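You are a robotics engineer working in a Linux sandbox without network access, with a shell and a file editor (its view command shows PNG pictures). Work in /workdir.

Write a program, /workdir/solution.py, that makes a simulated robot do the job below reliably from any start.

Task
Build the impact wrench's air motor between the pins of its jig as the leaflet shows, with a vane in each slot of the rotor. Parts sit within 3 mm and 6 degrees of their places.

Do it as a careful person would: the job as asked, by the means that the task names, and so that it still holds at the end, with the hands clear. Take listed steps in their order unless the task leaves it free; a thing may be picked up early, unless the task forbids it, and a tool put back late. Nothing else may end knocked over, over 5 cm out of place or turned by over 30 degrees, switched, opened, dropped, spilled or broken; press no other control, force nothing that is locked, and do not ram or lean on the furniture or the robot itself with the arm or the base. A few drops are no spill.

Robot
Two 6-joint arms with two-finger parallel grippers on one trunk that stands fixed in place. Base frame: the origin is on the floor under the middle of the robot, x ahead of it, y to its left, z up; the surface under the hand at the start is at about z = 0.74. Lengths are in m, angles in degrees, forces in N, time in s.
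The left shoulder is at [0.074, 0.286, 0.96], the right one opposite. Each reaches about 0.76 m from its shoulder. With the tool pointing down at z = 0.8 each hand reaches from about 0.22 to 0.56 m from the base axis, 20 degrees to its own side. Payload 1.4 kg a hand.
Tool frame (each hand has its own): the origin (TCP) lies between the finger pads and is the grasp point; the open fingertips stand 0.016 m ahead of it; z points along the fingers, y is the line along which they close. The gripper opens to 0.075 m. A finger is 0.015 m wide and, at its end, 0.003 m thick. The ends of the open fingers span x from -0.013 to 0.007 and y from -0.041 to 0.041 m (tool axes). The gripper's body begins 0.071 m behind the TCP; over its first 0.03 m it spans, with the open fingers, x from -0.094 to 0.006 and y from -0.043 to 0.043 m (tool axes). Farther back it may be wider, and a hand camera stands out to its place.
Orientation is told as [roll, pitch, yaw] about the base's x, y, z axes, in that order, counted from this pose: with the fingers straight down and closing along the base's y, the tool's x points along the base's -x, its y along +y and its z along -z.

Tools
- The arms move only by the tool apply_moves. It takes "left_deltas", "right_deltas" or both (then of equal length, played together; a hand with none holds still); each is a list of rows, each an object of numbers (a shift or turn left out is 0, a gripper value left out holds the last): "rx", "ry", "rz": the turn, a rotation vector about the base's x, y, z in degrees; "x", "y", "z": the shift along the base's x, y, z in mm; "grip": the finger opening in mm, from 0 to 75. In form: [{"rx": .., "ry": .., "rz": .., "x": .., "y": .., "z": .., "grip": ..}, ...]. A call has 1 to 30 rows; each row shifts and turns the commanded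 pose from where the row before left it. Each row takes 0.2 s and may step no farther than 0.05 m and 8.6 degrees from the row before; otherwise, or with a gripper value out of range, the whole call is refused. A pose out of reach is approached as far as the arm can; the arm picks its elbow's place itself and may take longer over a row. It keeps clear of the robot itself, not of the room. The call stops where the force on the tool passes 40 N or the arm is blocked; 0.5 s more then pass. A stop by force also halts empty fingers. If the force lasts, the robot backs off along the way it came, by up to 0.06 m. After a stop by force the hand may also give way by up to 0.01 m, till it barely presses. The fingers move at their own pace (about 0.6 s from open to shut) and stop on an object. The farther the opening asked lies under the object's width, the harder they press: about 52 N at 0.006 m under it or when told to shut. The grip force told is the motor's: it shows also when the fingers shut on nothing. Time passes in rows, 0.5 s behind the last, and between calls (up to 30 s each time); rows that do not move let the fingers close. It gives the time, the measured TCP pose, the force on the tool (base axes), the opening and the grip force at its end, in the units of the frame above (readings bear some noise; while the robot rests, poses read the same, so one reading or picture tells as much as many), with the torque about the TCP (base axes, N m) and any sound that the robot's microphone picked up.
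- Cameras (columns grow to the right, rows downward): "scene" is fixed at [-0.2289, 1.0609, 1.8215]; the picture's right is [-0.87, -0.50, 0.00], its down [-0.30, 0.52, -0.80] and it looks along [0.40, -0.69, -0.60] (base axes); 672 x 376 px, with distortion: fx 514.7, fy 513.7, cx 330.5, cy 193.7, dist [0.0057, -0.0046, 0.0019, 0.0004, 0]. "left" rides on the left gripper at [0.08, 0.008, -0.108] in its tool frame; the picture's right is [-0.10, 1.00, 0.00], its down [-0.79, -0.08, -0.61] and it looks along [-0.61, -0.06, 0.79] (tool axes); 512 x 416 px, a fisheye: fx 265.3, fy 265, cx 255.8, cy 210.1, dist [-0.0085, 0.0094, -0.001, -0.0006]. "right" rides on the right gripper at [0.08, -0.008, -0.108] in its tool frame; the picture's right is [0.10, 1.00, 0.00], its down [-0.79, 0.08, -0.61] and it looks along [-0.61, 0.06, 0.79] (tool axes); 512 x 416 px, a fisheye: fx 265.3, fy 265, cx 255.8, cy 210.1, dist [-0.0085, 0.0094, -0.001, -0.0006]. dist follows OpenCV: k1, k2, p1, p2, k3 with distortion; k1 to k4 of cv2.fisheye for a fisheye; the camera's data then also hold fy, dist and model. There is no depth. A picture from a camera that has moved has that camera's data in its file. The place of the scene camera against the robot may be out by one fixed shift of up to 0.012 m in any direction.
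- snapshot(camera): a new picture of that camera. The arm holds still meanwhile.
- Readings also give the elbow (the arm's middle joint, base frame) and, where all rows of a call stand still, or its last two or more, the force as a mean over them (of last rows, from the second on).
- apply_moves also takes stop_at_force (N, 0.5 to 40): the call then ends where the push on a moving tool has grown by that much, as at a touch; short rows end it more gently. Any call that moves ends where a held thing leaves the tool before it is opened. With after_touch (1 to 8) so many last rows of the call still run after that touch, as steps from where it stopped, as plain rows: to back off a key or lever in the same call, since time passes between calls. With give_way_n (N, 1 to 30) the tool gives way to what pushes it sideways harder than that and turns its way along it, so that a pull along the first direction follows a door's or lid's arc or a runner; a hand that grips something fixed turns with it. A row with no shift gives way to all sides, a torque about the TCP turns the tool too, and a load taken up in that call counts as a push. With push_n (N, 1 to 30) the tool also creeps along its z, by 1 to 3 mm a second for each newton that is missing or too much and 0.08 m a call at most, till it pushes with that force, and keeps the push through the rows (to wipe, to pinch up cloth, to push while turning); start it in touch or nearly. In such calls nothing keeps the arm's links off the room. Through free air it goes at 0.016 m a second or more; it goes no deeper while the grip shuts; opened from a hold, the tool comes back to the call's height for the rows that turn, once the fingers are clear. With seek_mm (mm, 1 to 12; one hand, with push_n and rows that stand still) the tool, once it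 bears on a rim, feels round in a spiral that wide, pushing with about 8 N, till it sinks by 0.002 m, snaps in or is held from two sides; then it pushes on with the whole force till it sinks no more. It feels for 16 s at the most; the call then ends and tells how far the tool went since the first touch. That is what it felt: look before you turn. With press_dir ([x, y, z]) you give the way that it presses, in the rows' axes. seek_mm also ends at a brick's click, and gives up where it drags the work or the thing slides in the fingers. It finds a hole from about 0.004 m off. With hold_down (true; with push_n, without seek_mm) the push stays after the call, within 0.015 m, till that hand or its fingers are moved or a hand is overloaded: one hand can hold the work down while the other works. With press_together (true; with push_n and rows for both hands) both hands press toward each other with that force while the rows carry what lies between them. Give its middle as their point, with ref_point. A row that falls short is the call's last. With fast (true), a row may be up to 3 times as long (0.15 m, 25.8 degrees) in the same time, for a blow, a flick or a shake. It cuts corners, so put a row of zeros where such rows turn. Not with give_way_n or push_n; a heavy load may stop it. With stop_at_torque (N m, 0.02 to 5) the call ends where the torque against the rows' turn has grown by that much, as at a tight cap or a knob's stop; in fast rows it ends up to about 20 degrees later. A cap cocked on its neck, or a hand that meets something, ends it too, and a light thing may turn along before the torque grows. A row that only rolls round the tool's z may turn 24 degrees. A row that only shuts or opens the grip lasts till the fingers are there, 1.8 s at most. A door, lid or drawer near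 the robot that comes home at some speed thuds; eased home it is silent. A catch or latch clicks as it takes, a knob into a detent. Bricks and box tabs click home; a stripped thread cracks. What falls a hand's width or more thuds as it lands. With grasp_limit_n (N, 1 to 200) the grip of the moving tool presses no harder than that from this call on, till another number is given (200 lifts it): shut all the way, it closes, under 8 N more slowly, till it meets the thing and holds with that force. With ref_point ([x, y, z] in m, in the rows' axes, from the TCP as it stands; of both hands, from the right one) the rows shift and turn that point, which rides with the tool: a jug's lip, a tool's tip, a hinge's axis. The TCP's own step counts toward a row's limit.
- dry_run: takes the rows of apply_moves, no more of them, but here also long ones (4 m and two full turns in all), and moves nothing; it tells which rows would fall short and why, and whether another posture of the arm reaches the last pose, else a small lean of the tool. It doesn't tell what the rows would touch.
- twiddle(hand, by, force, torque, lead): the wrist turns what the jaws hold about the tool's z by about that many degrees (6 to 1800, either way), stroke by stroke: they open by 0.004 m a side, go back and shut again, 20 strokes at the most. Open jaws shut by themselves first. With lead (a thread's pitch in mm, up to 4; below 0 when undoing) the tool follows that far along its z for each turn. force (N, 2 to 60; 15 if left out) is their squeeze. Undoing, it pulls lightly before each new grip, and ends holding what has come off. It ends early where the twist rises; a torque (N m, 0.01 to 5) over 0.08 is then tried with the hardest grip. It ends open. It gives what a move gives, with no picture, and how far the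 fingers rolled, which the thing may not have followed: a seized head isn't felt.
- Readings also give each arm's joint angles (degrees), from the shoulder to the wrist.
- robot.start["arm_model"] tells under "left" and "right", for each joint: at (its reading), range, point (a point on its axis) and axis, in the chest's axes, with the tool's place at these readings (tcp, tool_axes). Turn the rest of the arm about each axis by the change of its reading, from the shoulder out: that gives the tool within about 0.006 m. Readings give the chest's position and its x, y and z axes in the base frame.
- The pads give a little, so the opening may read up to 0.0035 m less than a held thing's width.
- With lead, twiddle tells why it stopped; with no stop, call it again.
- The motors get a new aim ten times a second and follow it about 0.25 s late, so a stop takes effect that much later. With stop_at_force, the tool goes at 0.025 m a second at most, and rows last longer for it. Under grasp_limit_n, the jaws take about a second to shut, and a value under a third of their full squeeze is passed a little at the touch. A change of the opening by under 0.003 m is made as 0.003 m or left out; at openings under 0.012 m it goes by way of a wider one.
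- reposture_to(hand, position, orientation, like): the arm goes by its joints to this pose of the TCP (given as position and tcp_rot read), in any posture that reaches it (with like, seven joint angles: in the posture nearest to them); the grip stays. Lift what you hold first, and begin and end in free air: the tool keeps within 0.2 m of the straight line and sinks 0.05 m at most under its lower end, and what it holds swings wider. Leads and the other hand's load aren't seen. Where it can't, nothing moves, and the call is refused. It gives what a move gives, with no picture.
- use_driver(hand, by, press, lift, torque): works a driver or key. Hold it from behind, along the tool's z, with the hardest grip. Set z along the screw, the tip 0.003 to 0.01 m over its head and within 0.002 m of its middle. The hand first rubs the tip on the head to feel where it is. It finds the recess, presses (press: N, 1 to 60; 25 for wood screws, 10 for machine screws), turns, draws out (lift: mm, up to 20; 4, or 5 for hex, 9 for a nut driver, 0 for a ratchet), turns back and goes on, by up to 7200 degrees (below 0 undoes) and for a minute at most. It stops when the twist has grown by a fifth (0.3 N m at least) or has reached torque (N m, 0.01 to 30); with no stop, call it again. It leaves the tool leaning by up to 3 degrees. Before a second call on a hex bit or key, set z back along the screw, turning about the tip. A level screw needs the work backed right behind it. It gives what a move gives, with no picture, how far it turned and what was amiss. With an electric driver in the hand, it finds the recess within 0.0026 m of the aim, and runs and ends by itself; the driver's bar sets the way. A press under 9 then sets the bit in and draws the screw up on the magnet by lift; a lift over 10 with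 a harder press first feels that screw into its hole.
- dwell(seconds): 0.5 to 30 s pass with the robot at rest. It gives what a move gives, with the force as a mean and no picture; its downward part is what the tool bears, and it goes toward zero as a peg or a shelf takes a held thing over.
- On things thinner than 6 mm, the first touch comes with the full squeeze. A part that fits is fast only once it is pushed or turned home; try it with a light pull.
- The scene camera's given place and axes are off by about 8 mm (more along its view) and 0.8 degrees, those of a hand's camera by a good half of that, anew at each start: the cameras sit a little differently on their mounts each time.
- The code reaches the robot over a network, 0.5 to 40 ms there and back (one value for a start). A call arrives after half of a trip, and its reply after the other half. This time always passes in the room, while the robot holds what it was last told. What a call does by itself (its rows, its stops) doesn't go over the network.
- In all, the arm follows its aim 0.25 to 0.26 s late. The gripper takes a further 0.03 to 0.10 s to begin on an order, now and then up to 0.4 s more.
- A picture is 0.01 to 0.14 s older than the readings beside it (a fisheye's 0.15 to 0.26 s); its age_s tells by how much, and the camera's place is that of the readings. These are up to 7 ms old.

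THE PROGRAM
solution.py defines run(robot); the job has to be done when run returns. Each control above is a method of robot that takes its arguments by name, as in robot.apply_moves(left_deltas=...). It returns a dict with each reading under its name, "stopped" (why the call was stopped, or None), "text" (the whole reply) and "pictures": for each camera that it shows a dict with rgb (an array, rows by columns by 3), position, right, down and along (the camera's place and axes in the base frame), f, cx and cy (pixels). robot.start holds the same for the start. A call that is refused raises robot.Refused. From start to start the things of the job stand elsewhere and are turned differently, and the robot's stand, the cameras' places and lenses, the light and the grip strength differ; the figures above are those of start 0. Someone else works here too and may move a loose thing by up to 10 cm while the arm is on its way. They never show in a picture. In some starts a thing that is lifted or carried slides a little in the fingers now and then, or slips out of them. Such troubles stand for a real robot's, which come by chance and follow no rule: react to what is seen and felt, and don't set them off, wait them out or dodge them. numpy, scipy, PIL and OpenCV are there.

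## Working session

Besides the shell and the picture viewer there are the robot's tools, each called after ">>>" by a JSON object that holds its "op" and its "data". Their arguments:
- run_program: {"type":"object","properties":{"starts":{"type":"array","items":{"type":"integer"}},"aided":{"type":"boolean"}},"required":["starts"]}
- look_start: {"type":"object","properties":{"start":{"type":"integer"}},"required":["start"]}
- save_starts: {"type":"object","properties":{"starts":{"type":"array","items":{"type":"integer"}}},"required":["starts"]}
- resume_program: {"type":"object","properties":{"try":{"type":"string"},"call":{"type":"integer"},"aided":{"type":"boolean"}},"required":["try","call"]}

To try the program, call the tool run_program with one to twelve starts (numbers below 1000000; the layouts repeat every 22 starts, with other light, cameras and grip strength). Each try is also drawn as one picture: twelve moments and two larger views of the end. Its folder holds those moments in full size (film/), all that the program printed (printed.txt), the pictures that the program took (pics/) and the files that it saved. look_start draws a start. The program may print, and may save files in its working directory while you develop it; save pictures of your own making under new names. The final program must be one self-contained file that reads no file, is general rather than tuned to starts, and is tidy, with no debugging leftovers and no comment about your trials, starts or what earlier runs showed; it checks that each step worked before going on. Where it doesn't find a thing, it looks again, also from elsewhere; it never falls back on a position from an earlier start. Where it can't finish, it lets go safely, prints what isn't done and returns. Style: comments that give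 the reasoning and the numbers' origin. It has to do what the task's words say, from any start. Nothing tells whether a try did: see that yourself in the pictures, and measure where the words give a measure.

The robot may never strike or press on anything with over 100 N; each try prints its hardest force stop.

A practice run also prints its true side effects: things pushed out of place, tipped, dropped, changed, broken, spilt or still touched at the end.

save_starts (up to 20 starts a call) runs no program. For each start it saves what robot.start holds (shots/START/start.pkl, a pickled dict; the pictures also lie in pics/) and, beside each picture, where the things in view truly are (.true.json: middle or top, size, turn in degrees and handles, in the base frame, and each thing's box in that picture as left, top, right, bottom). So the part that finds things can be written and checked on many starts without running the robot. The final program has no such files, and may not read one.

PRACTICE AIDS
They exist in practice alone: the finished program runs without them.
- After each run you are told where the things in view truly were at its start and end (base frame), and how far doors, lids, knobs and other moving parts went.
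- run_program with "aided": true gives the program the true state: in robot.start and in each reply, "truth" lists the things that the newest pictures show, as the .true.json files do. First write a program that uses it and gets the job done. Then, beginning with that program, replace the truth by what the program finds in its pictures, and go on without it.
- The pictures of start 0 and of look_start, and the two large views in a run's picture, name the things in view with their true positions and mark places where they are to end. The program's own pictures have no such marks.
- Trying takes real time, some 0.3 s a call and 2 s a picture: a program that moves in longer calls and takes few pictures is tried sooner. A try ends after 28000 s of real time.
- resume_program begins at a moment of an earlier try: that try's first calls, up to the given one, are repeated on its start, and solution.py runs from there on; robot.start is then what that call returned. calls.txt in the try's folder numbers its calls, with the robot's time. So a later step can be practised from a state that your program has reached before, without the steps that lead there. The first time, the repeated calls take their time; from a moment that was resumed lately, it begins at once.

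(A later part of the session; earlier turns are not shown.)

```bash
cd /workdir && cat src/10_geom.py src/20_shapes.py src/25_parts.py
```

```text
from functools import cached_property

import cv2
import numpy as np
from scipy.spatial import ConvexHull
from scipy.spatial.transform import Rotation

# ---------------------------------------------------------------- geometry (mm, degrees)

EX, EY, EZ = np.eye(3)


def unit(v):
    return v / np.maximum(np.linalg.norm(v, axis=-1, keepdims=True), 1e-12)


def turn(vector):
    """Rotation matrix of a rotation vector in degrees."""
    return Rotation.from_rotvec(vector, degrees=True).as_matrix()


def turn_of(matrix):
    return Rotation.from_matrix(matrix).as_rotvec(degrees=True)


def turn_onto(a, b):
    """The smallest rotation that takes direction a to direction b."""
    axis = np.cross(a, b)
    return turn(unit(axis) * np.degrees(np.arctan2(np.linalg.norm(axis), a @ b)))


def heading(v):
    return np.degrees(np.arctan2(v[1], v[0]))


def level(angle):
    """The level unit vector with this heading."""
    return np.array([np.cos(np.radians(angle)), np.sin(np.radians(angle)), 0.0])


def wrap(angle, period=360.0):
    return (angle + period / 2) % period - period / 2


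class Pose:
    """A rigid transform; `pose @ points` maps them from its own frame to its parent's."""

    def __init__(self, p=(0, 0, 0), R=np.eye(3)):
        self.p, self.R = np.array(p, float), np.array(R, float)

    def __matmul__(self, other):
        if isinstance(other, Pose):
            return Pose(self.R @ other.p + self.p, self.R @ other.R)
        return np.asarray(other, float) @ self.R.T + self.p

    def inv(self):
        return Pose(-self.R.T @ self.p, self.R.T)

    def moved(self, shift=(0, 0, 0), by=(0, 0, 0)):
        """Shifted, and turned about its own origin, both along the parent's axes."""
        return Pose(self.p + shift, turn(by) @ self.R)

    def minus(self, other):
        """The shift and the turn that lead from `other` to this pose, as six numbers."""
        return np.r_[self.p - other.p, turn_of(self.R @ other.R.T)]

    @property
    def yaw(self):
        return heading((turn_onto(self.R[:, 2], EZ) @ self.R)[:, 0])

    @property
    def tilt(self):
        return np.degrees(np.arccos(np.clip(self.R[2, 2], -1, 1)))


def upright(p, yaw=0.0):
    return Pose(p, turn(EZ * yaw))


# ---------------------------------------------------------------- shapes: edges to look for, solids that hide them

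class Round:
    """A solid cylinder or a tube along z, for telling what it hides."""

    def __init__(self, radius, z0, z1, centre=(0, 0), bore=0.0):
        self.radius, self.z0, self.z1, self.centre, self.bore = radius, z0, z1, np.array(centre, float), bore

    def _span(self, start, step, radius):
        """The stretch of start + t * step that lies within this radius of the axis."""
        o, d = start[:, :2] - self.centre, step[:, :2]
        a = (d * d).sum(1) + 1e-9
        mid = -(o * d).sum(1) / a
        half = mid ** 2 - ((o * o).sum(1) - radius ** 2) / a
        half = np.where(half > 0, np.sqrt(np.abs(half)), -1.0)
        return mid - half, mid + half

    def hides(self, points, eye, grow):
        step = eye - points
        dz = np.where(np.abs(step[:, 2]) < 1e-6, 1e-6, step[:, 2])
        ta, tb = (self.z0 - grow - points[:, 2]) / dz, (self.z1 + grow - points[:, 2]) / dz
        t0, t1 = self._span(points, step, self.radius + grow)
        t0 = np.maximum(np.maximum(t0, np.minimum(ta, tb)), 0)
        t1 = np.minimum(np.minimum(t1, np.maximum(ta, tb)), 1)
        hit = t0 < t1
        if self.bore:
            b0, b1 = self._span(points, step, self.bore - grow)
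            hit &= (t0 < b0) | (t1 > b1)
        return hit


class Hull:
    """The convex hull of some corners, for telling what it hides."""

    def __init__(self, corners):
        self.corners = np.array(corners, float)
        self.planes = np.unique(ConvexHull(corners).equations.round(6), axis=0)

    def hides(self, points, eye, grow):
        outside = points @ self.planes[:, :3].T + self.planes[:, 3] - grow
        rate = (eye - points) @ self.planes[:, :3].T
        t = -outside / np.where(np.abs(rate) < 1e-9, 1e-9, rate)
        return np.where(rate < 0, t, 0).max(1).clip(0) < np.where(rate >= 0, t, 1).min(1).clip(None, 1)


def block(x0, x1, y0, y1, z0, z1):
    return Hull([(x, y, z) for x in (x0, x1) for y in (y0, y1) for z in (z0, z1)])


# An edge is sampled as rows of seven numbers: a point, the edge's direction, and its kind.
# The kind tells what is known of its two sides: seen from the camera, the side to the left
# of the direction is the brighter, the bluer, ... one. (Weights of red, green and blue.)
ANY, BRIGHT, DARK, BLUE, RED, NOT_GREEN = range(6)
KINDS = unit(np.array([(0, 0, 0), (1, 1, 1), (-1, -1, -1), (-0.3, -0.7, 1), (1, -0.8, -0.2), (0.7, -1, 0.3)], np.float32))


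def line(a, b, kind=ANY, step=2.0, margin=0.6):
    a, b = np.array(a, float), np.array(b, float)
    length = np.linalg.norm(b - a)
    count = max(2, int(round(length / step)))
    s = np.linspace(margin, length - margin, count)
    return np.c_[a + np.outer(s, (b - a) / length), np.tile(np.r_[(b - a) / length, kind], (count, 1))]


def path(corners, kind=ANY, step=2.0):
    return np.vstack([line(a, b, kind, step) for a, b in zip(corners, corners[1:])])


def rectangle(x0, x1, y0, y1, z, kind=ANY, step=2.0):
    """Counter-clockwise from above, so that the kind tells of the inside; likewise for arcs."""
    return path([(x0, y0, z), (x1, y0, z), (x1, y1, z), (x0, y1, z), (x0, y0, z)], kind, step)


def arc(radius, z, kind=ANY, first=0.0, last=360.0, step=2.0, centre=(0, 0)):
    count = max(3, int(np.radians(last - first) * radius / step))
    a = np.radians(first + (last - first) * (np.arange(count) + 0.5) / count)
    c, s = np.cos(a), np.sin(a)
    return np.c_[centre[0] + radius * c, centre[1] + radius * s, z + 0 * a, -s, c, 0 * a, kind + 0 * a]


def flanks(radius, z0, z1, eye, kind=ANY, step=2.0, centre=(0, 0)):
    """The two outlines of a cylinder's side as seen from `eye`."""
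    to_eye = eye[:2] - centre
    distance = np.linalg.norm(to_eye)
    if distance < 1.2 * radius:
        return np.zeros((0, 7))
    spread = np.degrees(np.arccos(radius / distance))
    left, right = (np.r_[centre, 0] + radius * level(heading(to_eye) + side * spread) for side in (-1, 1))
    return np.vstack([line(left + EZ * z1, left + EZ * z0, kind, step), line(right + EZ * z0, right + EZ * z1, kind, step)])


def placed(edges, pose):
    return np.c_[pose @ edges[:, :3], edges[:, 3:6] @ pose.R.T, edges[:, 6]]


def spun(edges, angles):
    """Copies of some edges, turned about z."""
    return np.vstack([placed(edges, upright((0, 0, 0), a)) for a in angles])


# ---------------------------------------------------------------- the things, as measured in close-up pictures
# Each stands upright in its own frame, with the origin in the middle of its underside.

def facing(eye, radius, centre=(0, 0)):
    """The headings between which a cylinder's side faces the eye."""
    to_eye = eye[:2] - centre
    spread = np.degrees(np.arccos(min(0.99, radius / max(np.linalg.norm(to_eye), 1e-6))))
    return heading(to_eye) - spread, heading(to_eye) + spread


def off_slots(edges, count, half_width):
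    """Without the samples that fall into one of `count` radial slots, the first of which lies along x."""
    angle = wrap(np.degrees(np.arctan2(edges[:, 1], edges[:, 0])), 360 / count)
    return edges[np.hypot(edges[:, 0], edges[:, 1]) * np.abs(np.sin(np.radians(angle))) > half_width + 0.5]


class Hand:
    """The gripper in the tool frame, at one opening."""

    def __init__(self, opening):
        self.half = opening / 2
        self.solids = [block(-94, 8, -62, 62, -140, -58), block(62, 98, -26, 26, -126, -90)]  # the body, the camera
        for side in (1, -1):
            ends = [(6.5, 16, 2.7), (-6.5, 16, 2.7), (6.5, -10, 7.2), (-26, -10, 7.2)]
            roots = [(6.5, -10, 7.2), (-26, -10, 7.2), (6.5, -50, 23.5), (-58, -37, 18), (6.5, -62, 23.5), (-88, -62, 23.5)]
            for corners in (ends, roots):
                self.solids.append(Hull([(x, side * (self.half + y), z) for x, z, thick in corners for y in (0, thick)]))
        self.points = np.vstack([solid.corners for solid in self.solids])
        del self.solids[1]  # the camera doesn't hide anything from itself

    def edges(self, eye):
        """The fingers' outlines: their outer edge on the camera's side, the tip, and the far edge of the pad."""
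        outer = [(6.5, 22.1, -46), (6.5, 7.2, -10), (6.5, 2.65, 15.8), (6.5, 0.45, 15.8)]
        inner = [(-7.0, 0.45, 15), (-20, 0.45, 0), (-33, 0.45, -20)]
        return np.vstack([path([(x, side * (self.half + y), z) for x, y, z in corners[::side]], DARK)
                          for side in (1, -1) for corners in (outer, inner)])


class Jig:
    """The blue plate with its seat; the two pins stand on the y axis."""
    HALF_X, HALF_Y, BASE, SEAT_R, SEAT, HOLE_R = 42.0, 50.0, 4.0, 28.8, 13.0, 6.8
    SCREW_X, SCREW_Y, SCREW_Z, SCREW_R = 34.0, 42.0, 7.1, 3.9
    LABEL_0, LABEL_1, LABEL_Y = -40.2, -30.25, 26.3
    PIN_Y, PIN_R, PIN_TOP = 25.5, 1.9, 83.6

    def __init__(self):
        self.solids = [block(-self.HALF_X, self.HALF_X, -self.HALF_Y, self.HALF_Y, 0, self.BASE),
                       Round(self.SEAT_R, 0, self.SEAT, bore=self.HOLE_R)]
        self.solids += [Round(self.PIN_R, 0, self.PIN_TOP, (0, y)) for y in (-self.PIN_Y, self.PIN_Y)]

    def edges(self, eye):
        rim = rectangle(-self.HALF_X, self.HALF_X, -self.HALF_Y, self.HALF_Y, 0, BLUE, 2.5)
        rim[np.cross(rim[:, 3:6], eye - rim[:, :3])[:, 2] > 0, 2] = self.BASE  # far sides show their upper edge
        out = [rim, rectangle(self.LABEL_0, self.LABEL_1, -self.LABEL_Y, self.LABEL_Y, self.BASE, BRIGHT, 2.5),
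               arc(self.SEAT_R, self.SEAT, step=3), arc(self.HOLE_R, self.SEAT, DARK)]
        out += [arc(self.SCREW_R, self.SCREW_Z, BRIGHT, centre=(a * self.SCREW_X, b * self.SCREW_Y))
                for a in (-1, 1) for b in (-1, 1)]
        out += [flanks(self.PIN_R, self.SEAT + 2, self.PIN_TOP - 3, eye, step=2.5, centre=(0, y))
                for y in (-self.PIN_Y, self.PIN_Y)]
        return np.vstack(out)


class Ring:
    """What the end plates and the cylinder share: a round outside with two notches on the x axis."""
    RADIUS, NOTCH_R, NOTCH_HALF = 27.0, 23.0, 2.5
    SYMMETRY = 180

    def __init__(self):
        self.solids = [Round(self.RADIUS, 0, self.HEIGHT, bore=self.BORE)]

    def notches(self, eye):
        r, y, z = self.NOTCH_R, self.NOTCH_HALF, self.HEIGHT
        x = np.sqrt(self.RADIUS ** 2 - y ** 2)
        notch = [path([(x, y, z), (r, y, z), (r, -y, z), (x, -y, z)], self.NOTCH, 0.9),
                 line((x, y, 0), (x, y, z), self.NOTCH), line((x, -y, z), (x, -y, 0), self.NOTCH)]
        return spun(np.vstack(notch), (0, 180))

    def edges(self, eye):
        first, last = facing(eye, self.RADIUS)
        rim = [arc(self.RADIUS, self.HEIGHT, self.SHOULDER, first, last), arc(self.RADIUS, 0, self.FOOT, first, last),
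               arc(self.RADIUS, self.HEIGHT, self.OUTLINE, last, first + 360), flanks(self.RADIUS, 0, self.HEIGHT, eye, self.FOOT)]
        return np.vstack([off_slots(np.vstack(rim), 2, self.NOTCH_HALF), self.notches(eye), self.face()])


class BlackPlate(Ring):
    NAME, HEIGHT, BORE = "black end plate", 11.6, 4.9
    OUTLINE, SHOULDER, FOOT, NOTCH = DARK, BRIGHT, DARK, ANY

    def face(self):
        return arc(self.BORE, self.HEIGHT, step=1.5)


class BronzePlate(Ring):
    NAME, HEIGHT, BORE, SEAL_IN, SEAL_OUT = "bronze end plate", 12.0, 5.75, 8.14, 12.13
    OUTLINE, SHOULDER, FOOT, NOTCH = NOT_GREEN, BRIGHT, NOT_GREEN, DARK

    def face(self):
        return np.vstack([arc(self.BORE, self.HEIGHT, DARK), arc(self.SEAL_IN, self.HEIGHT, BRIGHT),
                          arc(self.SEAL_OUT, self.HEIGHT, DARK)])


class Cylinder(Ring):
    NAME, HEIGHT, BORE, BORE_X, BORE_Y = "cylinder", 40.0, 21.0, 0.0, 3.0
    OUTLINE, SHOULDER, FOOT, NOTCH = ANY, BRIGHT, DARK, DARK

    def face(self):
        return np.vstack([arc(self.BORE, self.HEIGHT - 0.5, DARK, centre=(self.BORE_X, self.BORE_Y)),
                          arc(self.BORE, 0, BRIGHT, centre=(self.BORE_X, self.BORE_Y))])


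class Rotor:
    """The origin is under the slotted body; the stub hangs below it, the splined shaft stands on it."""
    NAME, SYMMETRY = "rotor", 60
    RADIUS, HEIGHT, SLOT_R, SLOT_HALF = 18.0, 40.0, 6.4, 1.85
    SHAFT_R, SHAFT_TOP, STUB_R, STUB = 5.0, 60.6, 4.5, 11.0

    def __init__(self):
        self.solids = [Round(self.RADIUS, 0, self.HEIGHT), Round(self.SHAFT_R, 0, self.SHAFT_TOP),
                       Round(self.STUB_R, -self.STUB, 0)]

    def edges(self, eye):
        r, y, z = self.SLOT_R, self.SLOT_HALF, self.HEIGHT
        x = np.sqrt(self.RADIUS ** 2 - y ** 2)
        slot = [path([(x, y, z), (r, y, z), (r, -y, z), (x, -y, z)], DARK, 1.2),
                line((x, y, 0), (x, y, z), DARK, 3), line((x, -y, z), (x, -y, 0), DARK, 3)]
        slots = spun(np.vstack(slot), range(0, 360, 60))
        # A slot seen from the side is too narrow to show both of its edges.
        aslant = (unit(slots[:, :2]) * unit(eye[:2] - slots[:, :2])).sum(1) < 0.35
        rim = off_slots(np.vstack([arc(self.RADIUS, z), arc(self.RADIUS, 0)]), 6, y)
        return np.vstack([slots[~(aslant & (slots[:, 2] < z - 0.1))], rim, flanks(self.RADIUS, 0, z, eye),
                          flanks(self.SHAFT_R, z, self.SHAFT_TOP, eye), arc(self.SHAFT_R, self.SHAFT_TOP, step=1.5),
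                          flanks(self.STUB_R, -self.STUB, 0, eye), arc(self.STUB_R, -self.STUB, step=1.5)])


class Vane:
    """Wide along x, thin along y."""
    NAME, SYMMETRY = "vane", 180
    HALF_X, HALF_Y, HEIGHT = 5.5, 1.5, 40.0

    def __init__(self):
        self.solids = [block(-self.HALF_X, self.HALF_X, -self.HALF_Y, self.HALF_Y, 0, self.HEIGHT)]

    def edges(self, eye):
        return box_outline((self.HALF_X, self.HALF_Y, self.HEIGHT), eye, RED, 1.2)


def box_outline(size, eye, kind, step):
    """The edges of a box (half length, half width, height) at which a seen face meets an unseen one."""
    half, middle = np.array(size) * [1, 1, 0.5], EZ * size[2] / 2
    seen = lambda normal: normal @ (eye - middle) > np.abs(normal) @ half
    out = []
    for front in np.vstack([np.eye(3), -np.eye(3)]):
        for back in np.vstack([np.eye(3), -np.eye(3)]):
            if front @ back == 0 and seen(front) and not seen(back):
                along = np.cross(front, back)
                out.append(line(middle + (front + back - along) * half, middle + (front + back + along) * half, kind, step))
    return np.vstack(out)


class Rack:
    """The wooden block: six slots that hold a vane each, wide along x, and a hole for the rotor's stub."""
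    HALF_X, HALF_Y, HEIGHT = 52.0, 82.0, 18.0
    HOLE, SLOT_FLOOR = (0.0, 48.0), 4.0
    SLOTS = [(x, y) for x in (35.0, 0.0, -35.0) for y in (-62.0, -17.0)]

    def __init__(self):
        self.solids = [block(-self.HALF_X, self.HALF_X, -self.HALF_Y, self.HALF_Y, 0, self.HEIGHT)]

    def edges(self, eye):
        top = rectangle(-self.HALF_X, self.HALF_X, -self.HALF_Y, self.HALF_Y, self.HEIGHT, BRIGHT, 4)
        near = np.cross(top[:, 3:6], eye - top[:, :3])[:, 2] < 0
        return np.vstack([box_outline((self.HALF_X, self.HALF_Y, self.HEIGHT), eye, RED, 4), top[near]])
```

```bash
cd /workdir && cat src/30_view.py
```

```text
# ---------------------------------------------------------------- pictures

class View:
    """One picture of a hand camera (a fisheye), and the camera's pose."""

    def __init__(self, picture, pose=None):
        self.rgb = np.asarray(picture["rgb"]).astype(np.float32)
        # The square root evens out the contrast of edges in dark and in bright places.
        self.tone = cv2.GaussianBlur(16 * np.sqrt(self.rgb + 8), (0, 0), 0.7)
        self.slopes = [cv2.Sobel(self.tone, -1, *d, scale=0.125) for d in ((1, 0), (0, 1))]
        self.focal = np.array([picture["f"], picture.get("fy", picture["f"])], float)
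        self.middle = np.array([picture["cx"], picture["cy"]], float)
        self.lens = np.r_[np.asarray(picture["dist"], float)[3::-1], 1.0]
        axes = np.column_stack([picture["right"], picture["down"], picture["along"]])
        self.told = Pose(1000 * np.asarray(picture["position"]), Rotation.from_matrix(axes).as_matrix())
        self.pose = pose or self.told

    @cached_property
    def colours(self):
        """Logarithms of red to green, of blue to green, and of green, each counted from the green table's.
        That takes out the light and the camera's cast."""
        red, green, blue = np.log(cv2.GaussianBlur(self.rgb, (0, 0), 0.8) + 6).transpose(2, 0, 1)
        colours = np.stack([red - green, blue - green, green], -1)
        lit = colours[green > np.median(green)]
        greenness = -np.maximum(lit[:, 0], lit[:, 1])
        return colours - np.median(lit[greenness > np.percentile(greenness, 80)], axis=0)

    def pixels(self, points):
        q = (points - self.pose.p) @ self.pose.R
        r = np.maximum(np.hypot(q[..., 0], q[..., 1]), 1e-9)
        angle = np.arctan2(r, q[..., 2])
        return q[..., :2] * (angle * np.polyval(self.lens, angle ** 2) / r)[..., None] * self.focal + self.middle

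    def rays(self, pixels):
        q = (np.asarray(pixels, float) - self.middle) / self.focal
        r = np.maximum(np.linalg.norm(q, axis=-1), 1e-9)
        angle = r
        for _ in range(4):
            angle = r / np.polyval(self.lens, angle ** 2)
        return np.concatenate([q * (np.sin(angle) / r)[..., None], np.cos(angle)[..., None]], -1) @ self.pose.R.T

    def shows(self, pixels, margin=4):
        """Inside the frame, and inside the lens's image circle (275 px across its radius)."""
        height, width = self.rgb.shape[:2]
        return ((pixels > margin).all(-1) & (pixels < np.array([width, height]) - 1 - margin).all(-1)
                & (np.linalg.norm(pixels - self.middle, axis=-1) < 272 - margin))

    def sample(self, image, pixels):
        flat = pixels.reshape(len(pixels), -1, 2).astype(np.float32)
        values = cv2.remap(image, flat, None, cv2.INTER_CUBIC, borderMode=cv2.BORDER_REPLICATE)
        return values.reshape(pixels.shape[:-1] + image.shape[2:])

    def trace(self, edges):
        """Where edges lie in the picture, and the unit vector from each toward its left side."""
        at = self.pixels(edges[:, :3])
        along = unit(self.pixels(edges[:, :3] + 0.1 * edges[:, 3:6]) - at)
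        return at, along[:, ::-1] * [1, -1]

    def find_edges(self, at, across, kinds, reach):
        """How far across (px) the nearest clear edge lies from each place, and its contrast."""
        offsets = np.arange(-reach - 1.5, reach + 1.6, 0.5)
        grid = at[:, None] + offsets[None, :, None] * across[:, None]
        along = (across[:, ::-1] * [-1, 1])[:, None]
        profile = sum(self.sample(self.tone, grid + s * along) for s in (-1, 0, 1)) / 3
        slope = contrast(profile[:, 2:] - profile[:, :-2], kinds)
        before, here, after = slope[:, :-2], slope[:, 1:-1], slope[:, 2:]
        offsets = offsets[2:-2]
        merit = np.where((here >= before) & (here > after), here / (here + 10), 0)
        merit = merit * np.exp(-0.5 * (offsets / (0.7 * reach + 0.3)) ** 2)
        best = (np.arange(len(at)), merit.argmax(1))
        bend = np.maximum(2 * here[best] - before[best] - after[best], 1e-6)
        fine = np.clip((after[best] - before[best]) / (2 * bend), -0.5, 0.5)
        return offsets[best[1]] + 0.5 * fine, np.where(merit[best] > 0, here[best], 0)


def contrast(change, kinds):
    """How much of a change of colour (edges first, colours last) is of each edge's kind."""
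    shape = (-1,) + (1,) * (change.ndim - 2)
    signed = (change * KINDS[kinds.astype(int)].reshape(shape + (3,))).sum(-1)
    return np.where(kinds.reshape(shape) == ANY, np.linalg.norm(change, axis=-1), np.maximum(signed, 0))


def hidden(points, eye, things, grow):
    """Which points one of the (shape, pose) things hides from `eye`."""
    out = np.zeros(len(points), bool)
    for shape, pose in things:
        back = pose.inv()
        local, local_eye = back @ points, back @ eye
        for solid in shape.solids:
            out |= solid.hides(local, local_eye, grow)
    return out


def visible_edges(view, shape, pose, others=()):
    """The edges of a shape (in its own frame) that the camera should see."""
    edges = shape.edges(pose.inv() @ view.pose.p)
    points = pose @ edges[:, :3]
    keep = view.shows(view.pixels(points)) & ~hidden(points, view.pose.p, [(shape, pose)], -0.3)
    # Other things are taken a little larger, so that their outlines are not mistaken for this one's.
    keep &= ~hidden(points, view.pose.p, others, 0.8)
    return edges[keep]


def edge_equations(view, edges, origin, reach):
    """For edges placed in the room: how far (px) the picture wants each moved, how the six
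    numbers of a move about `origin` do that, and how clear each edge is (0 to 1)."""
    at, across = view.trace(edges)
    offset, strength = view.find_edges(at, across, edges[:, 6], reach)
    points = edges[:, :3]
    slope = np.column_stack([((view.pixels(points + 0.1 * e) - at) * across).sum(1) for e in (EX, EY, EZ)]) / 0.1
    rows = np.c_[slope, np.radians(np.cross(points - origin, slope))]
    return offset, rows, strength ** 2 / (strength ** 2 + 3.0 ** 2)


class Fit:
    """A pose found in a picture. `score` is the share of the expected edges that were there,
    `count` how many were expected, `information` the inverse covariance that they give."""

    def __init__(self, pose, score=0.0, count=0, information=np.zeros((6, 6))):
        self.pose, self.score, self.count, self.information = pose, score, count, information


def fit(view, shape, pose, spread, others=(), reaches=(4, 3, 2, 1.5, 1.2), expected=None):
    """Moves a shape till its edges lie on the picture's.

    `spread` tells how far it may lie from `expected`: six deviations, or their covariance.
    """
    expected = expected or pose
    spread = np.asarray(spread, float)
    prior = np.diag(spread ** -2.0) if spread.ndim == 1 else np.linalg.inv(spread)
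    for reach in reaches:
        edges = placed(visible_edges(view, shape, pose, others), pose)
        if len(edges) < 8:
            return Fit(pose)
        offset, rows, clear = edge_equations(view, edges, pose.p, reach)
        pull, step = prior @ expected.minus(pose), np.zeros(6)
        for scale in (0.6, 0.4, 0.3, 0.3):
            weight = clear / (1 + ((offset - rows @ step) / (scale * reach)) ** 2) ** 2
            # Neighbouring samples err together, so each counts as if good to 1 px only.
            information = rows.T @ (rows * weight[:, None])
            step = np.linalg.solve(information + prior, rows.T @ (weight * offset) + pull)
        pose = pose.moved(step[:3], step[3:])
    score = np.mean(clear * np.exp(-0.5 * ((offset - rows @ step) / 0.6) ** 2))
    return Fit(pose, score, len(edges), information)


def slide_to_edges(view, shape, pose, radius, others=(), keep=3):
    """The best few poses among those that differ from `pose` by a shift in the picture of up to `radius` px."""
    edges = placed(visible_edges(view, shape, pose, others), pose)
    if len(edges) < 8:
        return []
    edges = edges[::max(1, len(edges) // 150)]
    at, across = view.trace(edges)
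    gx, gy = view.slopes
    steps = np.arange(-radius, radius + 1)
    u = np.clip(np.round(at[:, 0, None, None]).astype(int) + steps[None, None, :], 0, gx.shape[1] - 1)
    v = np.clip(np.round(at[:, 1, None, None]).astype(int) + steps[None, :, None], 0, gx.shape[0] - 1)
    nx, ny = (across[:, k, None, None, None].astype(np.float32) for k in (0, 1))
    su, sv = gx[v, u], gy[v, u]
    with_it, against = contrast(su * nx + sv * ny, edges[:, 6]), np.linalg.norm(su * ny - sv * nx, axis=3)
    merit = (np.maximum(with_it - against, 0) / (with_it + 4)).mean(0)
    peaks = np.argwhere(merit == cv2.dilate(merit, np.ones((5, 5))))
    peaks = peaks[np.argsort(-merit[tuple(peaks.T)])[:keep]]
    middle = edges[:, :3].mean(0)
    distance = np.linalg.norm(middle - view.pose.p)
    rays = view.rays(view.pixels(middle) + steps[peaks[:, ::-1]])
    return [pose.moved(view.pose.p + distance * ray - middle) for ray in rays]



def best(fits):
    return max(fits, key=lambda found: found.score, default=Fit(Pose()))


def search(view, shape, poses, spread, others=(), radius=12, keep=2):
    """The best fit that starts within `radius` px of one of these poses."""
    starts = [start for pose in poses for start in slide_to_edges(view, shape, pose, radius, others, keep)]
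    rough = sorted((fit(view, shape, start, spread, others, (4, 2.5, 1.5)) for start in starts), key=lambda found: -found.score)
    return best(fit(view, shape, found.pose, spread, others, (2.5, 1.5, 1.2, 1.2)) for found in rough[:3])


def measure_mount(picture, told):
    """Where a hand's camera truly sits in the tool frame, from the outlines of the open fingers.

    It is off by some millimetres and tenths of a degree. The fingers are tried at several distances,
    since their two edges are easily mixed up.
    """
    view, hand = View(picture, told), Hand(OPEN)
    hand.solids = []
    starts = [start for depth in (-10, -5, 0, 5, 10) for start in slide_to_edges(view, hand, Pose(depth * told.R[:, 2]), 30, keep=1)]
    found = best(fit(view, hand, start, [4, 4, 4, 0.45, 0.45, 0.45], (), (6, 4, 3, 2, 1.5, 1.2), Pose()) for start in starts)
    return Fit(found.pose.inv() @ told, found.score)


class Plan:
    """What a picture shows of the level plane at some height, as a map with 2 mm cells."""
    CELL = 2.0

    def __init__(self, view, corner, size, height, hiding):
        x, y = np.meshgrid(*(np.arange(low, low + length, self.CELL) for low, length in zip(corner, size)), indexing="ij")
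        self.points = np.stack([x, y, height + 0 * x], -1)
        pixels = view.pixels(self.points)
        covered = hidden(self.points[::2, ::2].reshape(-1, 3), view.pose.p, hiding, 1.5).reshape(x[::2, ::2].shape)
        self.seen = view.shows(pixels) & ~covered.repeat(2, 0).repeat(2, 1)[:len(x), :x.shape[1]]
        self.colours = view.sample(view.colours, pixels)

    def share(self, mask, radius):
        """How much of what is seen within `radius` of each cell the mask covers; mostly unseen counts as little."""
        steps = np.arange(-int(radius / self.CELL), int(radius / self.CELL) + 1) * self.CELL
        disc = (np.hypot(*np.meshgrid(steps, steps)) <= radius).astype(np.float32)
        total = lambda cells: cv2.filter2D(cells.astype(np.float32), -1, disc / disc.sum(), borderType=cv2.BORDER_CONSTANT)
        return total(mask * self.seen) / np.maximum(total(self.seen), 0.75)

    def spots(self, mask, radius, count, least=0.15):
        """The middles of the blobs of about this radius, the clearest first."""
        inner, outer = self.share(mask, radius), self.share(mask, 1.6 * radius)
        merit = cv2.GaussianBlur(1.6 * inner - 1.6 * outer, (0, 0), 0.15 * radius / self.CELL) + 0.3 * inner
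        size = 2 * int(0.6 * radius / self.CELL) + 1
        peaks = np.argwhere((merit == cv2.dilate(merit, np.ones((size, size)))) & (merit > least))
        return self.points[tuple(peaks[np.argsort(-merit[tuple(peaks.T)])[:count]].T)]
```

```bash
cd /workdir && cat src/40_chain.py src/50_arm.py
```

```text
# ---------------------------------------------------------------- an arm's joints

def angle_about(axis, a, b):
    """The angle from a to b about an axis that is square to both."""
    return np.degrees(np.arctan2((np.cross(a, b) * axis).sum(-1), (a * b).sum(-1)))


class Chain:
    """The arm as the robot tells it: a waist, three parallel joints (shoulder, elbow, wrist),
    a sideways joint, and the tool's roll, whose axes meet."""
    # Close to a straight elbow (14 degrees) the tool lies centimetres from where it is read.
    LEAST_ELBOW = 30.0

    def __init__(self, model, chest):
        used = [0, 1, 3, 4, 5, 6]  # the model lists a seventh joint that these arms lack
        mirrored = np.sign(model["axis"][0][2])  # the left arm counts three of its joints the other way
        signs = np.array([mirrored, 1, 1, 1, mirrored, mirrored])[:, None]
        self.at = np.array(model["at"])[used] * signs[:, 0]
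        self.low, self.high = np.sort(np.array(model["range"])[used] * signs).T
        self.low[2] = self.LEAST_ELBOW
        self.points = chest @ (1000 * np.array(model["point"])[used])
        self.axes = unit(np.array(model["axis"])[used] * signs) @ chest.R.T
        self.tool = chest @ Pose(1000 * np.array(model["tcp"]), Rotation.from_matrix(np.transpose(model["tool_axes"])).as_matrix())
        waist, shoulder, elbow, wrist, sideways, roll = self.points
        centre = roll + (sideways - roll) @ self.axes[5] * self.axes[5]
        self.centre = self.tool.inv() @ centre
        self.shoulder = np.linalg.norm((shoulder - waist)[:2]), shoulder[2]
        self.links = np.linalg.norm([elbow - shoulder, wrist - elbow, centre - wrist], axis=1)
        self.zero = self.at - self._angles(self.tool.p, self.tool.R)

    def forward(self, joints):
        """The tool's pose, and a point on each joint's axis with its direction."""
        pose, points, axes = Pose(), [], []
        for point, axis, R in zip(self.points, self.axes, turn(self.axes * (joints - self.at)[:, None])):
            points.append(pose @ point)
            axes.append(pose.R @ axis)
            pose = pose @ Pose(point - R @ point, R)
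        return pose @ self.tool, np.array(points), np.array(axes)

    def _angles(self, p, R):
        upper, fore, drop = self.links
        centre = p + R @ self.centre - self.points[0] * [1, 1, 0]
        outward = unit(centre * [1, 1, 0])
        across = np.cross(EZ, outward)
        sideways = unit(np.cross(across, R[..., 2]))
        down = np.cross(sideways, across)
        span = centre - drop * down - outward * self.shoulder[0] - EZ * self.shoulder[1]
        length = np.linalg.norm(span, axis=-1)
        bend = np.arccos(np.clip((length ** 2 - upper ** 2 - fore ** 2) / (2 * upper * fore), -1, 1))
        shoulder = angle_about(across, EZ, span) - np.degrees(np.arctan2(fore * np.sin(bend), upper + fore * np.cos(bend)))
        wrist = angle_about(across, -EZ, down) - shoulder - np.degrees(bend)
        return np.stack([angle_about(EZ, EX, outward), shoulder, np.degrees(bend), wrist,
                         angle_about(sideways, down, R[..., 2]), angle_about(R[..., 2], sideways, R[..., 0])], -1)

    def inverse(self, p, R):
        """The joint angles for one tool pose or for many; a pose too far away gets a straight elbow."""
        middle = (self.low + self.high) / 2
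        return middle + wrap(self.zero + self._angles(p, R) - middle)

    def room(self, joints):
        """How many degrees are left to the nearest end of a joint's range."""
        return np.minimum(joints - self.low, self.high - joints).min(-1)

# ---------------------------------------------------------------- moving an arm
# The room's frame is the jig's: the origin lies on the table under its middle, x points away from its label.

class Trouble(Exception):
    """A step did not work out; whoever started it looks again and tries anew."""


FINGERS_DOWN = np.diag([-1.0, 1.0, -1.0])
TABLE = 740.0  # height in the base frame
OPEN = 75.0
OVER_ALL = 100.0  # loads travel this high: the pins and the rotor's shaft end 86 mm above the table


def attitude(yaw, lean):
    """The tool with its fingers closing level. They lean by `lean` from straight down toward the heading `yaw`."""
    angles = np.stack(np.broadcast_arrays(-np.asarray(lean, float), yaw), -1)
    return Rotation.from_euler("yz", angles, degrees=True).as_matrix() @ FINGERS_DOWN


class Calibration:
    """Tells where the tools truly are from where they are read, and learns that from sightings of the jig.

    Offsets of the joints and a sag under gravity explain the readings' error to about 1 mm and 0.25 degrees;
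    the rest is play. They are kept in a Kalman filter, with the place of the robot's base.
    """
    BASE = [25, 25, 4, 0.3, 0.3, 3]
    ARM = [1.5, 1.5, 1.5, 3, 2.5, 1] + [0.7] * 3 + [1, 1, 1, 0.25, 0.25, 0.25]  # offsets, sag, the hand on its flange
    PLAY = np.diag([1.3, 1.3, 1.3, 0.25, 0.25, 0.25]) ** 2

    def __init__(self):
        self.base = Pose(-EZ * TABLE)
        self.covariance = np.diag(self.BASE + 2 * self.ARM) ** 2
        self.values = np.zeros(len(self.covariance))

    def error(self, arm, reading, values):
        """The error as two factors: the true pose is first @ reading @ second."""
        offsets, sag, flange = np.split(values[6:].reshape(2, -1)[int(arm.side == "right")], [6, 9])
        joints = arm.chain.inverse(reading.p, reading.R)
        tool, points, axes = arm.chain.forward(joints)
        levers = (np.cross(tool @ [-20, 0, -90] - points[1:4], -EZ) * axes[1:4]).sum(1) / [300, 300, 100]
        bent = arm.chain.forward(joints + offsets + np.r_[0, sag * levers, 0, 0])[0]
        return self.base.moved(values[:3], values[3:6]) @ bent @ tool.inv(), Pose(flange[:3], turn(flange[3:]))

    def true(self, arm, reading, values=None):
        first, second = self.error(arm, reading, self.values if values is None else values)
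        return first @ reading @ second

    def reading_for(self, arm, pose):
        reading = self.base.inv() @ pose
        for _ in range(3):
            first, second = self.error(arm, reading, self.values)
            reading = first.inv() @ pose @ second.inv()
        return reading

    def slopes(self, arm, reading):
        """How the jig would seem to move with each of the values."""
        back = self.true(arm, reading).inv()
        return np.column_stack([(self.true(arm, reading, self.values + 0.01 * step) @ back).minus(Pose()) / 0.01
                                for step in np.eye(len(self.values))])

    def learn(self, arm, reading, jig):
        slopes = self.slopes(arm, reading)
        miss = jig.pose.minus(Pose())
        spread = slopes @ self.covariance @ slopes.T + self.PLAY + np.linalg.inv(jig.information + 1e-3 * np.eye(6))
        # A sighting far from all that was seen before tells more about the moment than about the arm.
        spread *= max(1.0, miss @ np.linalg.solve(spread, miss) / 20)
        gain = self.covariance @ slopes.T @ np.linalg.inv(spread)
        self.values = self.values - gain @ miss
        self.covariance = self.covariance - gain @ slopes @ self.covariance


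class Arm:
    def __init__(self, robot, side, calibration):
        self.robot, self.side, self.calibration = robot, side, calibration
        self.outward = 1 if side == "left" else -1
        start = robot.start
        self.chain = Chain(start["arm_model"][side], Pose(1000 * np.array(start["chest position"]), np.transpose(start["chest axes"])))
        self.take_readings(start)
        self.aim = self.reading  # what the arm was last told, in the terms of its readings
        self.slack = np.zeros(6)  # how far the last picture showed the tool from where that should put it
        self.told_mount = self.mount = self.reading.inv() @ View(start["pictures"][side]).told
        self.held = None
        self.travelled = True

    def take_readings(self, reply):
        rotation = Rotation.from_euler("xyz", reply[self.side + "_tcp_rot"], degrees=True).as_matrix() @ FINGERS_DOWN
        self.reading = Pose(1000 * np.array(reply[self.side + "_position"]), rotation)
        self.opening = 1000 * reply[self.side + "_grip_width"]
        self.force = np.array(reply[self.side + "_contact_force"])

    @property
    def goal(self):
        """Where the tool should be, going by what it was told."""
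        return self.calibration.true(self, self.aim).moved(self.slack[:3], self.slack[3:])

    def joints(self, p, R):
        """The joint angles for tool poses in the room, good to the few degrees that the readings err."""
        back = self.calibration.base.inv()
        return self.chain.inverse(back @ p, back.R @ R)

    def play(self, rows):
        for first in range(0, len(rows), 30):
            reply = self.robot.apply_moves(**{self.side + "_deltas": rows[first:first + 30]})
            self.take_readings(reply)
            # After a stop, or a row that fell short, the robot goes on from where the tool is.
            if reply["stopped"] or np.linalg.norm(self.reading.p - self.aim.p) > 25 and first + 30 >= len(rows):
                self.aim = self.reading
                raise Trouble(f"the {self.side} arm was stopped ({reply['stopped'] or 'it fell short'})")

    def follow(self, aims, pace, turning=6.0):
        """Goes through these aims by rows of at most `pace` mm and `turning` degrees."""
        rows = []
        for aim in aims:
            step = aim.minus(self.aim)
            count = int(max(np.linalg.norm(step[:3]) / pace, np.linalg.norm(step[3:]) / turning)) + 1
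            rows += [dict(zip(("x", "y", "z", "rx", "ry", "rz"), (step / count).tolist()))] * count
            self.aim = aim
        self.play(rows)

    def aim_for(self, pose):
        return self.calibration.reading_for(self, pose.moved(-self.slack[:3], -self.slack[3:]))

    def move(self, *poses, pace=10.0, turning=6.0):
        """A short way through poses in the room."""
        self.follow([self.aim_for(pose) for pose in poses], pace, turning)

    def fingers(self, opening):
        self.play([{"grip": float(np.clip(opening, 0, OPEN))}])

    def lowest(self, pose):
        """The height of the lowest point of the hand and its load."""
        points = Hand(self.opening).points
        if self.held:
            points = np.vstack([points, self.held.grip @ self.held.shape.points])
        return (pose @ points)[:, 2].min()

    def within_reach(self, aim):
        """An aim in free air, drawn toward the arm's waist as far as the joints need."""
        inward = unit((self.chain.points[0] - aim.p) * [1, 1, 0])
        shifts = np.outer(np.arange(0, 150, 3.0), inward)
        fits = self.chain.room(self.chain.inverse(aim.p + shifts, np.tile(aim.R, (len(shifts), 1, 1)))) > 0.5
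        return aim.moved(shifts[fits.argmax()])

    def travel(self, pose):
        """Up, across over everything on the table, and down to a pose."""
        start = self.goal
        self.slack, self.travelled = np.zeros(6), True
        high = lambda at: at.moved(EZ * max(0.0, OVER_ALL - self.lowest(at)))
        first, last = (self.within_reach(self.aim_for(high(at))) for at in (start, pose))
        ends = [self.chain.inverse(aim.p, aim.R) for aim in (first, last)]
        count = int(max(np.linalg.norm(last.p - first.p) / 28, np.abs(ends[1] - ends[0]).max() / 6)) + 1
        across = []
        for share in np.arange(count + 1) / count:
            # Turning as the joints would keeps them within their ranges.
            aim = Pose(first.p + share * (last.p - first.p), self.chain.forward(ends[0] + share * (ends[1] - ends[0]))[0].R)
            across.append(self.within_reach(self.aim_for(high(self.calibration.true(self, aim)))))
        self.follow(across + [self.aim_for(pose)], pace=30, turning=8)

    def park(self):
        """Out of the other arm's way, beside its own shoulder."""
        pose = self.calibration.base @ Pose([260, 400 * self.outward, TABLE + 250], attitude(20 * self.outward, 0))
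        if np.linalg.norm(pose.p - self.goal.p) > 60:
            self.travel(pose)
```

```bash
cd /workdir && cat dev/common.py dev/data.py dev/exp6.py tmp/c1.py; cat dev/v.py dev/zoom.py
```

```text
import sys, glob, pickle, json, os
sys.path.insert(0,'/workdir/tmp'); sys.path.insert(0,'/workdir/dev')
from sheet import sheet
for _f in sorted(glob.glob('/workdir/src/*.py')): exec(compile(open(_f).read(),_f,'exec'))
exec(open('/workdir/dev/data.py').read())
np.set_printoptions(precision=2,suppress=True,linewidth=170)
def overlay(view,items,sc=3,crop=None,gamma=0.7,rot=True,pad=25):
    """items: list of world edge arrays"""
    pts=[view.pixels(e[:,:3]) for e in items]
    if crop is None:
        a=np.vstack(pts); lo=np.maximum(a.min(0)-pad,0).astype(int); hi=np.minimum(a.max(0)+pad,[512,416]).astype(int); crop=[*lo,*hi]
    im=(255*(view.rgb[crop[1]:crop[3],crop[0]:crop[2],::-1]/255)**gamma).astype(np.uint8)
    if sc is None or sc>20: sc=min(8,(sc or 600)/max(im.shape[:2]))
    im=cv2.resize(im,None,fx=sc,fy=sc,interpolation=cv2.INTER_CUBIC)
    cols=[(0,0,255),(255,0,255),(255,255,0),(0,255,255),(0,255,0),(255,0,0)]
    for k,p in enumerate(pts):
        for q in p: cv2.circle(im,tuple((((q-crop[:2]+.5)*sc-.5)*16).astype(int)),14,cols[k%6],-1,cv2.LINE_AA,4)
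    return cv2.rotate(im,cv2.ROTATE_180) if rot else im
from kin import rpy2R
def mount0(h):
    sg=1 if h=='left' else -1
    return Pose([80,7.7*sg,-108.3],Rotation.from_matrix(np.array([[-97*sg,995,0],[-787,-77*sg,-612],[-609,-60*sg,791]]).T/1000).as_matrix())
def fit_dims(cls,names,obs,iters=(2,1.5,1.5,1.2,1.2,1.2),prior=.5):
    """obs: list of [view, pose, others]"""
    def make(d):
        s=cls.__new__(cls); s.__dict__.update(zip(names,d)); s.__init__(); return s
    d=np.array([getattr(cls,n) for n in names],float)
    for reach in iters:
        H=np.eye(len(d))*prior; g=np.zeros(len(d)); K=[]; rs=[]; sh=make(d); shs=[make(d+1e-4*e) for e in np.eye(len(d))]
        for v,pose,others in obs:
            eye=pose.inv()@v.pose.p; e=sh.edges(eye); P=pose@e[:,:3]
            keep=v.shows(v.pixels(P))&~hidden(P,v.pose.p,[(sh,pose)],-.3)&~hidden(P,v.pose.p,others,.8)
            off,B,clear=edge_equations(v,placed(e,pose),pose.p,reach); w=np.sqrt(clear)*keep/(1+(off/(.4*reach))**2)
            def dP(s):
                e2=s.edges(eye)
                return ((e2[:,:3]-e[:,:3])@pose.R.T/1e-4*B[:,:3]).sum(1) if len(e2)==len(e) else np.zeros(len(e))
            A=np.column_stack([dP(s) for s in shs])*w[:,None]; B=B*w[:,None]; r=off*w; rs.append(off[keep&(clear>.6)])
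            Bi=np.linalg.solve(B.T@B+np.eye(6)*.2,B.T); Ap=A-B@Bi@A; H+=Ap.T@Ap; g+=Ap.T@(r-B@Bi@r); K.append((A,Bi,r))
        dd=np.linalg.solve(H,g); d=d+dd
        for o,(A,Bi,r) in zip(obs,K): y=Bi@(r-A@dd); o[1]=o[1].moved(y[:3],y[3:])
    print(cls.__name__,dict(zip(names,d.round(2).tolist())),'med',np.median(np.abs(np.concatenate(rs))).round(3))
    return make(d)
def survey(S):
    st,L=pickle.load(open(glob.glob(f'/workdir/runs/01[01]_start{S}/log.pkl')[0],'rb'))
    return st,L
def truth_of(s):
    t=s['truth']; return t['things'] if isinstance(t,dict) else t
class FakeRobot: pass
def survey_views(S):
    """calibrated views of the survey, truth in the jig frame"""
    st,L=survey(S); rb=FakeRobot(); rb.start=st
    cal=Calibration(); A={h:Arm(rb,h,cal) for h in('left','right')}
    bp,bR,cal.values,cal.covariance,M=pickle.load(open('/workdir/tmp/cal.pkl','rb'))[S]; cal.base=Pose(bp,bR)
    base=cal.base.moved(cal.values[:3],cal.values[3:6]); views=[]; T={}
    for h,s in L:
        a=A[h]; a.mount=Pose(*M[h]); v=View(s['pictures'][h]); v.tool=cal.true(a,v.told@a.told_mount.inv()); v.pose=v.tool@a.mount; v.side=h; views.append(v)
        for t in truth_of(s): T[(t['name'],tuple(t['centre']))]=dict(t,p=base@(1000*np.array(t['centre'])))
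    return views,list(T.values()),base
import pickle
def run(robot):
    cal=Calibration(); A={h:Arm(robot,h,cal) for h in('left','right')}; log=[]
    def snap(h):
        o=robot.dwell(seconds=0.5); s=robot.snapshot(camera=h); log.append((h,s))
    A['right'].park()
    for h in A:
        a=A[h]
        for r,hd,z,lean in ((320,10,240,0),(440,8,230,10),(450,33,220,10),(370,38,230,3)):
            hd=-hd*a.outward
            a.travel(Pose(a.chain.points[0]*[1,1,0]+r*level(hd)+EZ*z,attitude(hd,lean))); snap(h)
        if h=='left': a.park()
    pickle.dump((robot.start,log),open('log.pkl','wb'))
exec(open('/workdir/dev/common.py').read()); exec(open('dev/data.py').read())
from collections import defaultdict
import time
C=defaultdict(list); out={}
class FR: pass
for S in range(44,66):
    st,L=survey(S); rb=FR(); rb.start=st
    cal=Calibration(); A={h:Arm(rb,h,cal) for h in('left','right')}; t0=time.time(); msg=''
    for h,k in (('left',0),('right',4)):
        ms=[measure_mount(L[k+i][1]['pictures'][h],A[h].told_mount) for i in range(4)]
        A[h].mount=best(ms).pose
        d=np.array([m.pose.minus(A[h].told_mount) for m in ms]); msg+=f' {h} {min(m.score for m in ms):.2f} ptp {np.ptp(d,axis=0)[:3].max():.2f}/{np.ptp(d,axis=0)[3:].max():.2f}'
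    first=True
    for k in (2,3,1,6,7,5):
        h,s=L[k]; a=A[h]; v=View(s['pictures'][h]); rd=v.told@a.told_mount.inv(); T=cal.true(a,rd); v.pose=T@a.mount; hand=[(Hand(75),T)]
        if first:
            pl=Plan(v,(280,-250),(440,560),8,hand); c=pl.colours; sp=pl.spots(c[...,1]-.5*c[...,0]>.15,40,3)
            f=best(search(v,Jig(),[upright(p*[1,1,0]+d*unit(p-v.pose.p),y) for y in(-20,0,20) for d in (-10,10)],[20,20,20,3,3,20],hand,radius=12,keep=1) for p in sp)
            cal.base=upright(f.pose.p*[1,1,0],f.pose.yaw).inv()@cal.base; first=False; T=cal.true(a,rd); v.pose=T@a.mount; hand=[(Hand(75),T)]
        f=search(v,Jig(),[Pose(d*unit(v.pose.p)) for d in (-12,0,12)],[15,15,15,3,3,3],hand,radius=30,keep=1)
        msg+=f' {f.score:.2f}/{np.linalg.norm(f.pose.p):.0f}'
        if f.score>.45: cal.learn(a,rd,f)
    base=cal.base.moved(cal.values[:3],cal.values[3:6]); print(S-44,msg,'jig',base.inv().p.round(0),round(base.inv().yaw,1),round(time.time()-t0))
    out[S]=(cal.base.p,cal.base.R,cal.values,cal.covariance,{h:(A[h].mount.p,A[h].mount.R) for h in A})
pickle.dump(out,open('tmp/cal.pkl','wb'))
import sys, cv2, numpy as np, json
sys.path.insert(0,'/workdir/tmp')
from sheet import sheet
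# usage: v.py out cols scale files...
out,cols,sc=sys.argv[1],int(sys.argv[2]),float(sys.argv[3])
ims=[]
for f in sys.argv[4:]:
    crop=None
    if ':' in f: f,c=f.split(':'); crop=[int(v) for v in c.split(',')]
    im=cv2.imread(f)
    if crop: im=im[crop[1]:crop[3],crop[0]:crop[2]]
    if 'scene' not in f and 'film' not in f: im=cv2.rotate(im,cv2.ROTATE_180)
    im=cv2.resize(im,None,fx=sc,fy=sc,interpolation=cv2.INTER_CUBIC)
    cv2.putText(im,f.split('/')[-1][:-4],(5,20),0,0.6,(0,255,255),2)
    ims.append(im)
sheet(ims,cols,out)
import sys, cv2, numpy as np
# zoom.py out scale gamma file:x0,y0,x1,y1 ...   (not rotated; ticks give the pixel numbers)
sys.path.insert(0,'/workdir/tmp')
from sheet import sheet
def zoom(im,c,sc,g=1):
    im=im[c[1]:c[3],c[0]:c[2]]
    im=(255*(im/255.)**g).astype(np.uint8)
    im=cv2.resize(im,None,fx=sc,fy=sc,interpolation=cv2.INTER_CUBIC)
    for u in range((c[0]+19)//20*20,c[2],20):
        X=int((u-c[0]+.5)*sc); cv2.line(im,(X,0),(X,8),(0,0,255),1); cv2.putText(im,str(u),(X-12,20),0,.4,(0,0,255),1)
    for v in range((c[1]+19)//20*20,c[3],20):
        Y=int((v-c[1]+.5)*sc); cv2.line(im,(0,Y),(8,Y),(0,0,255),1); cv2.putText(im,str(v),(10,Y+4),0,.4,(0,0,255),1)
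    return im
if __name__=='__main__':
    ims=[]
    for a in sys.argv[4:]:
        f,c=a.split(':'); ims.append(zoom(cv2.imread(f),[int(v) for v in c.split(',')],float(sys.argv[2]),float(sys.argv[3])))
    sheet(ims,1,sys.argv[1])
```

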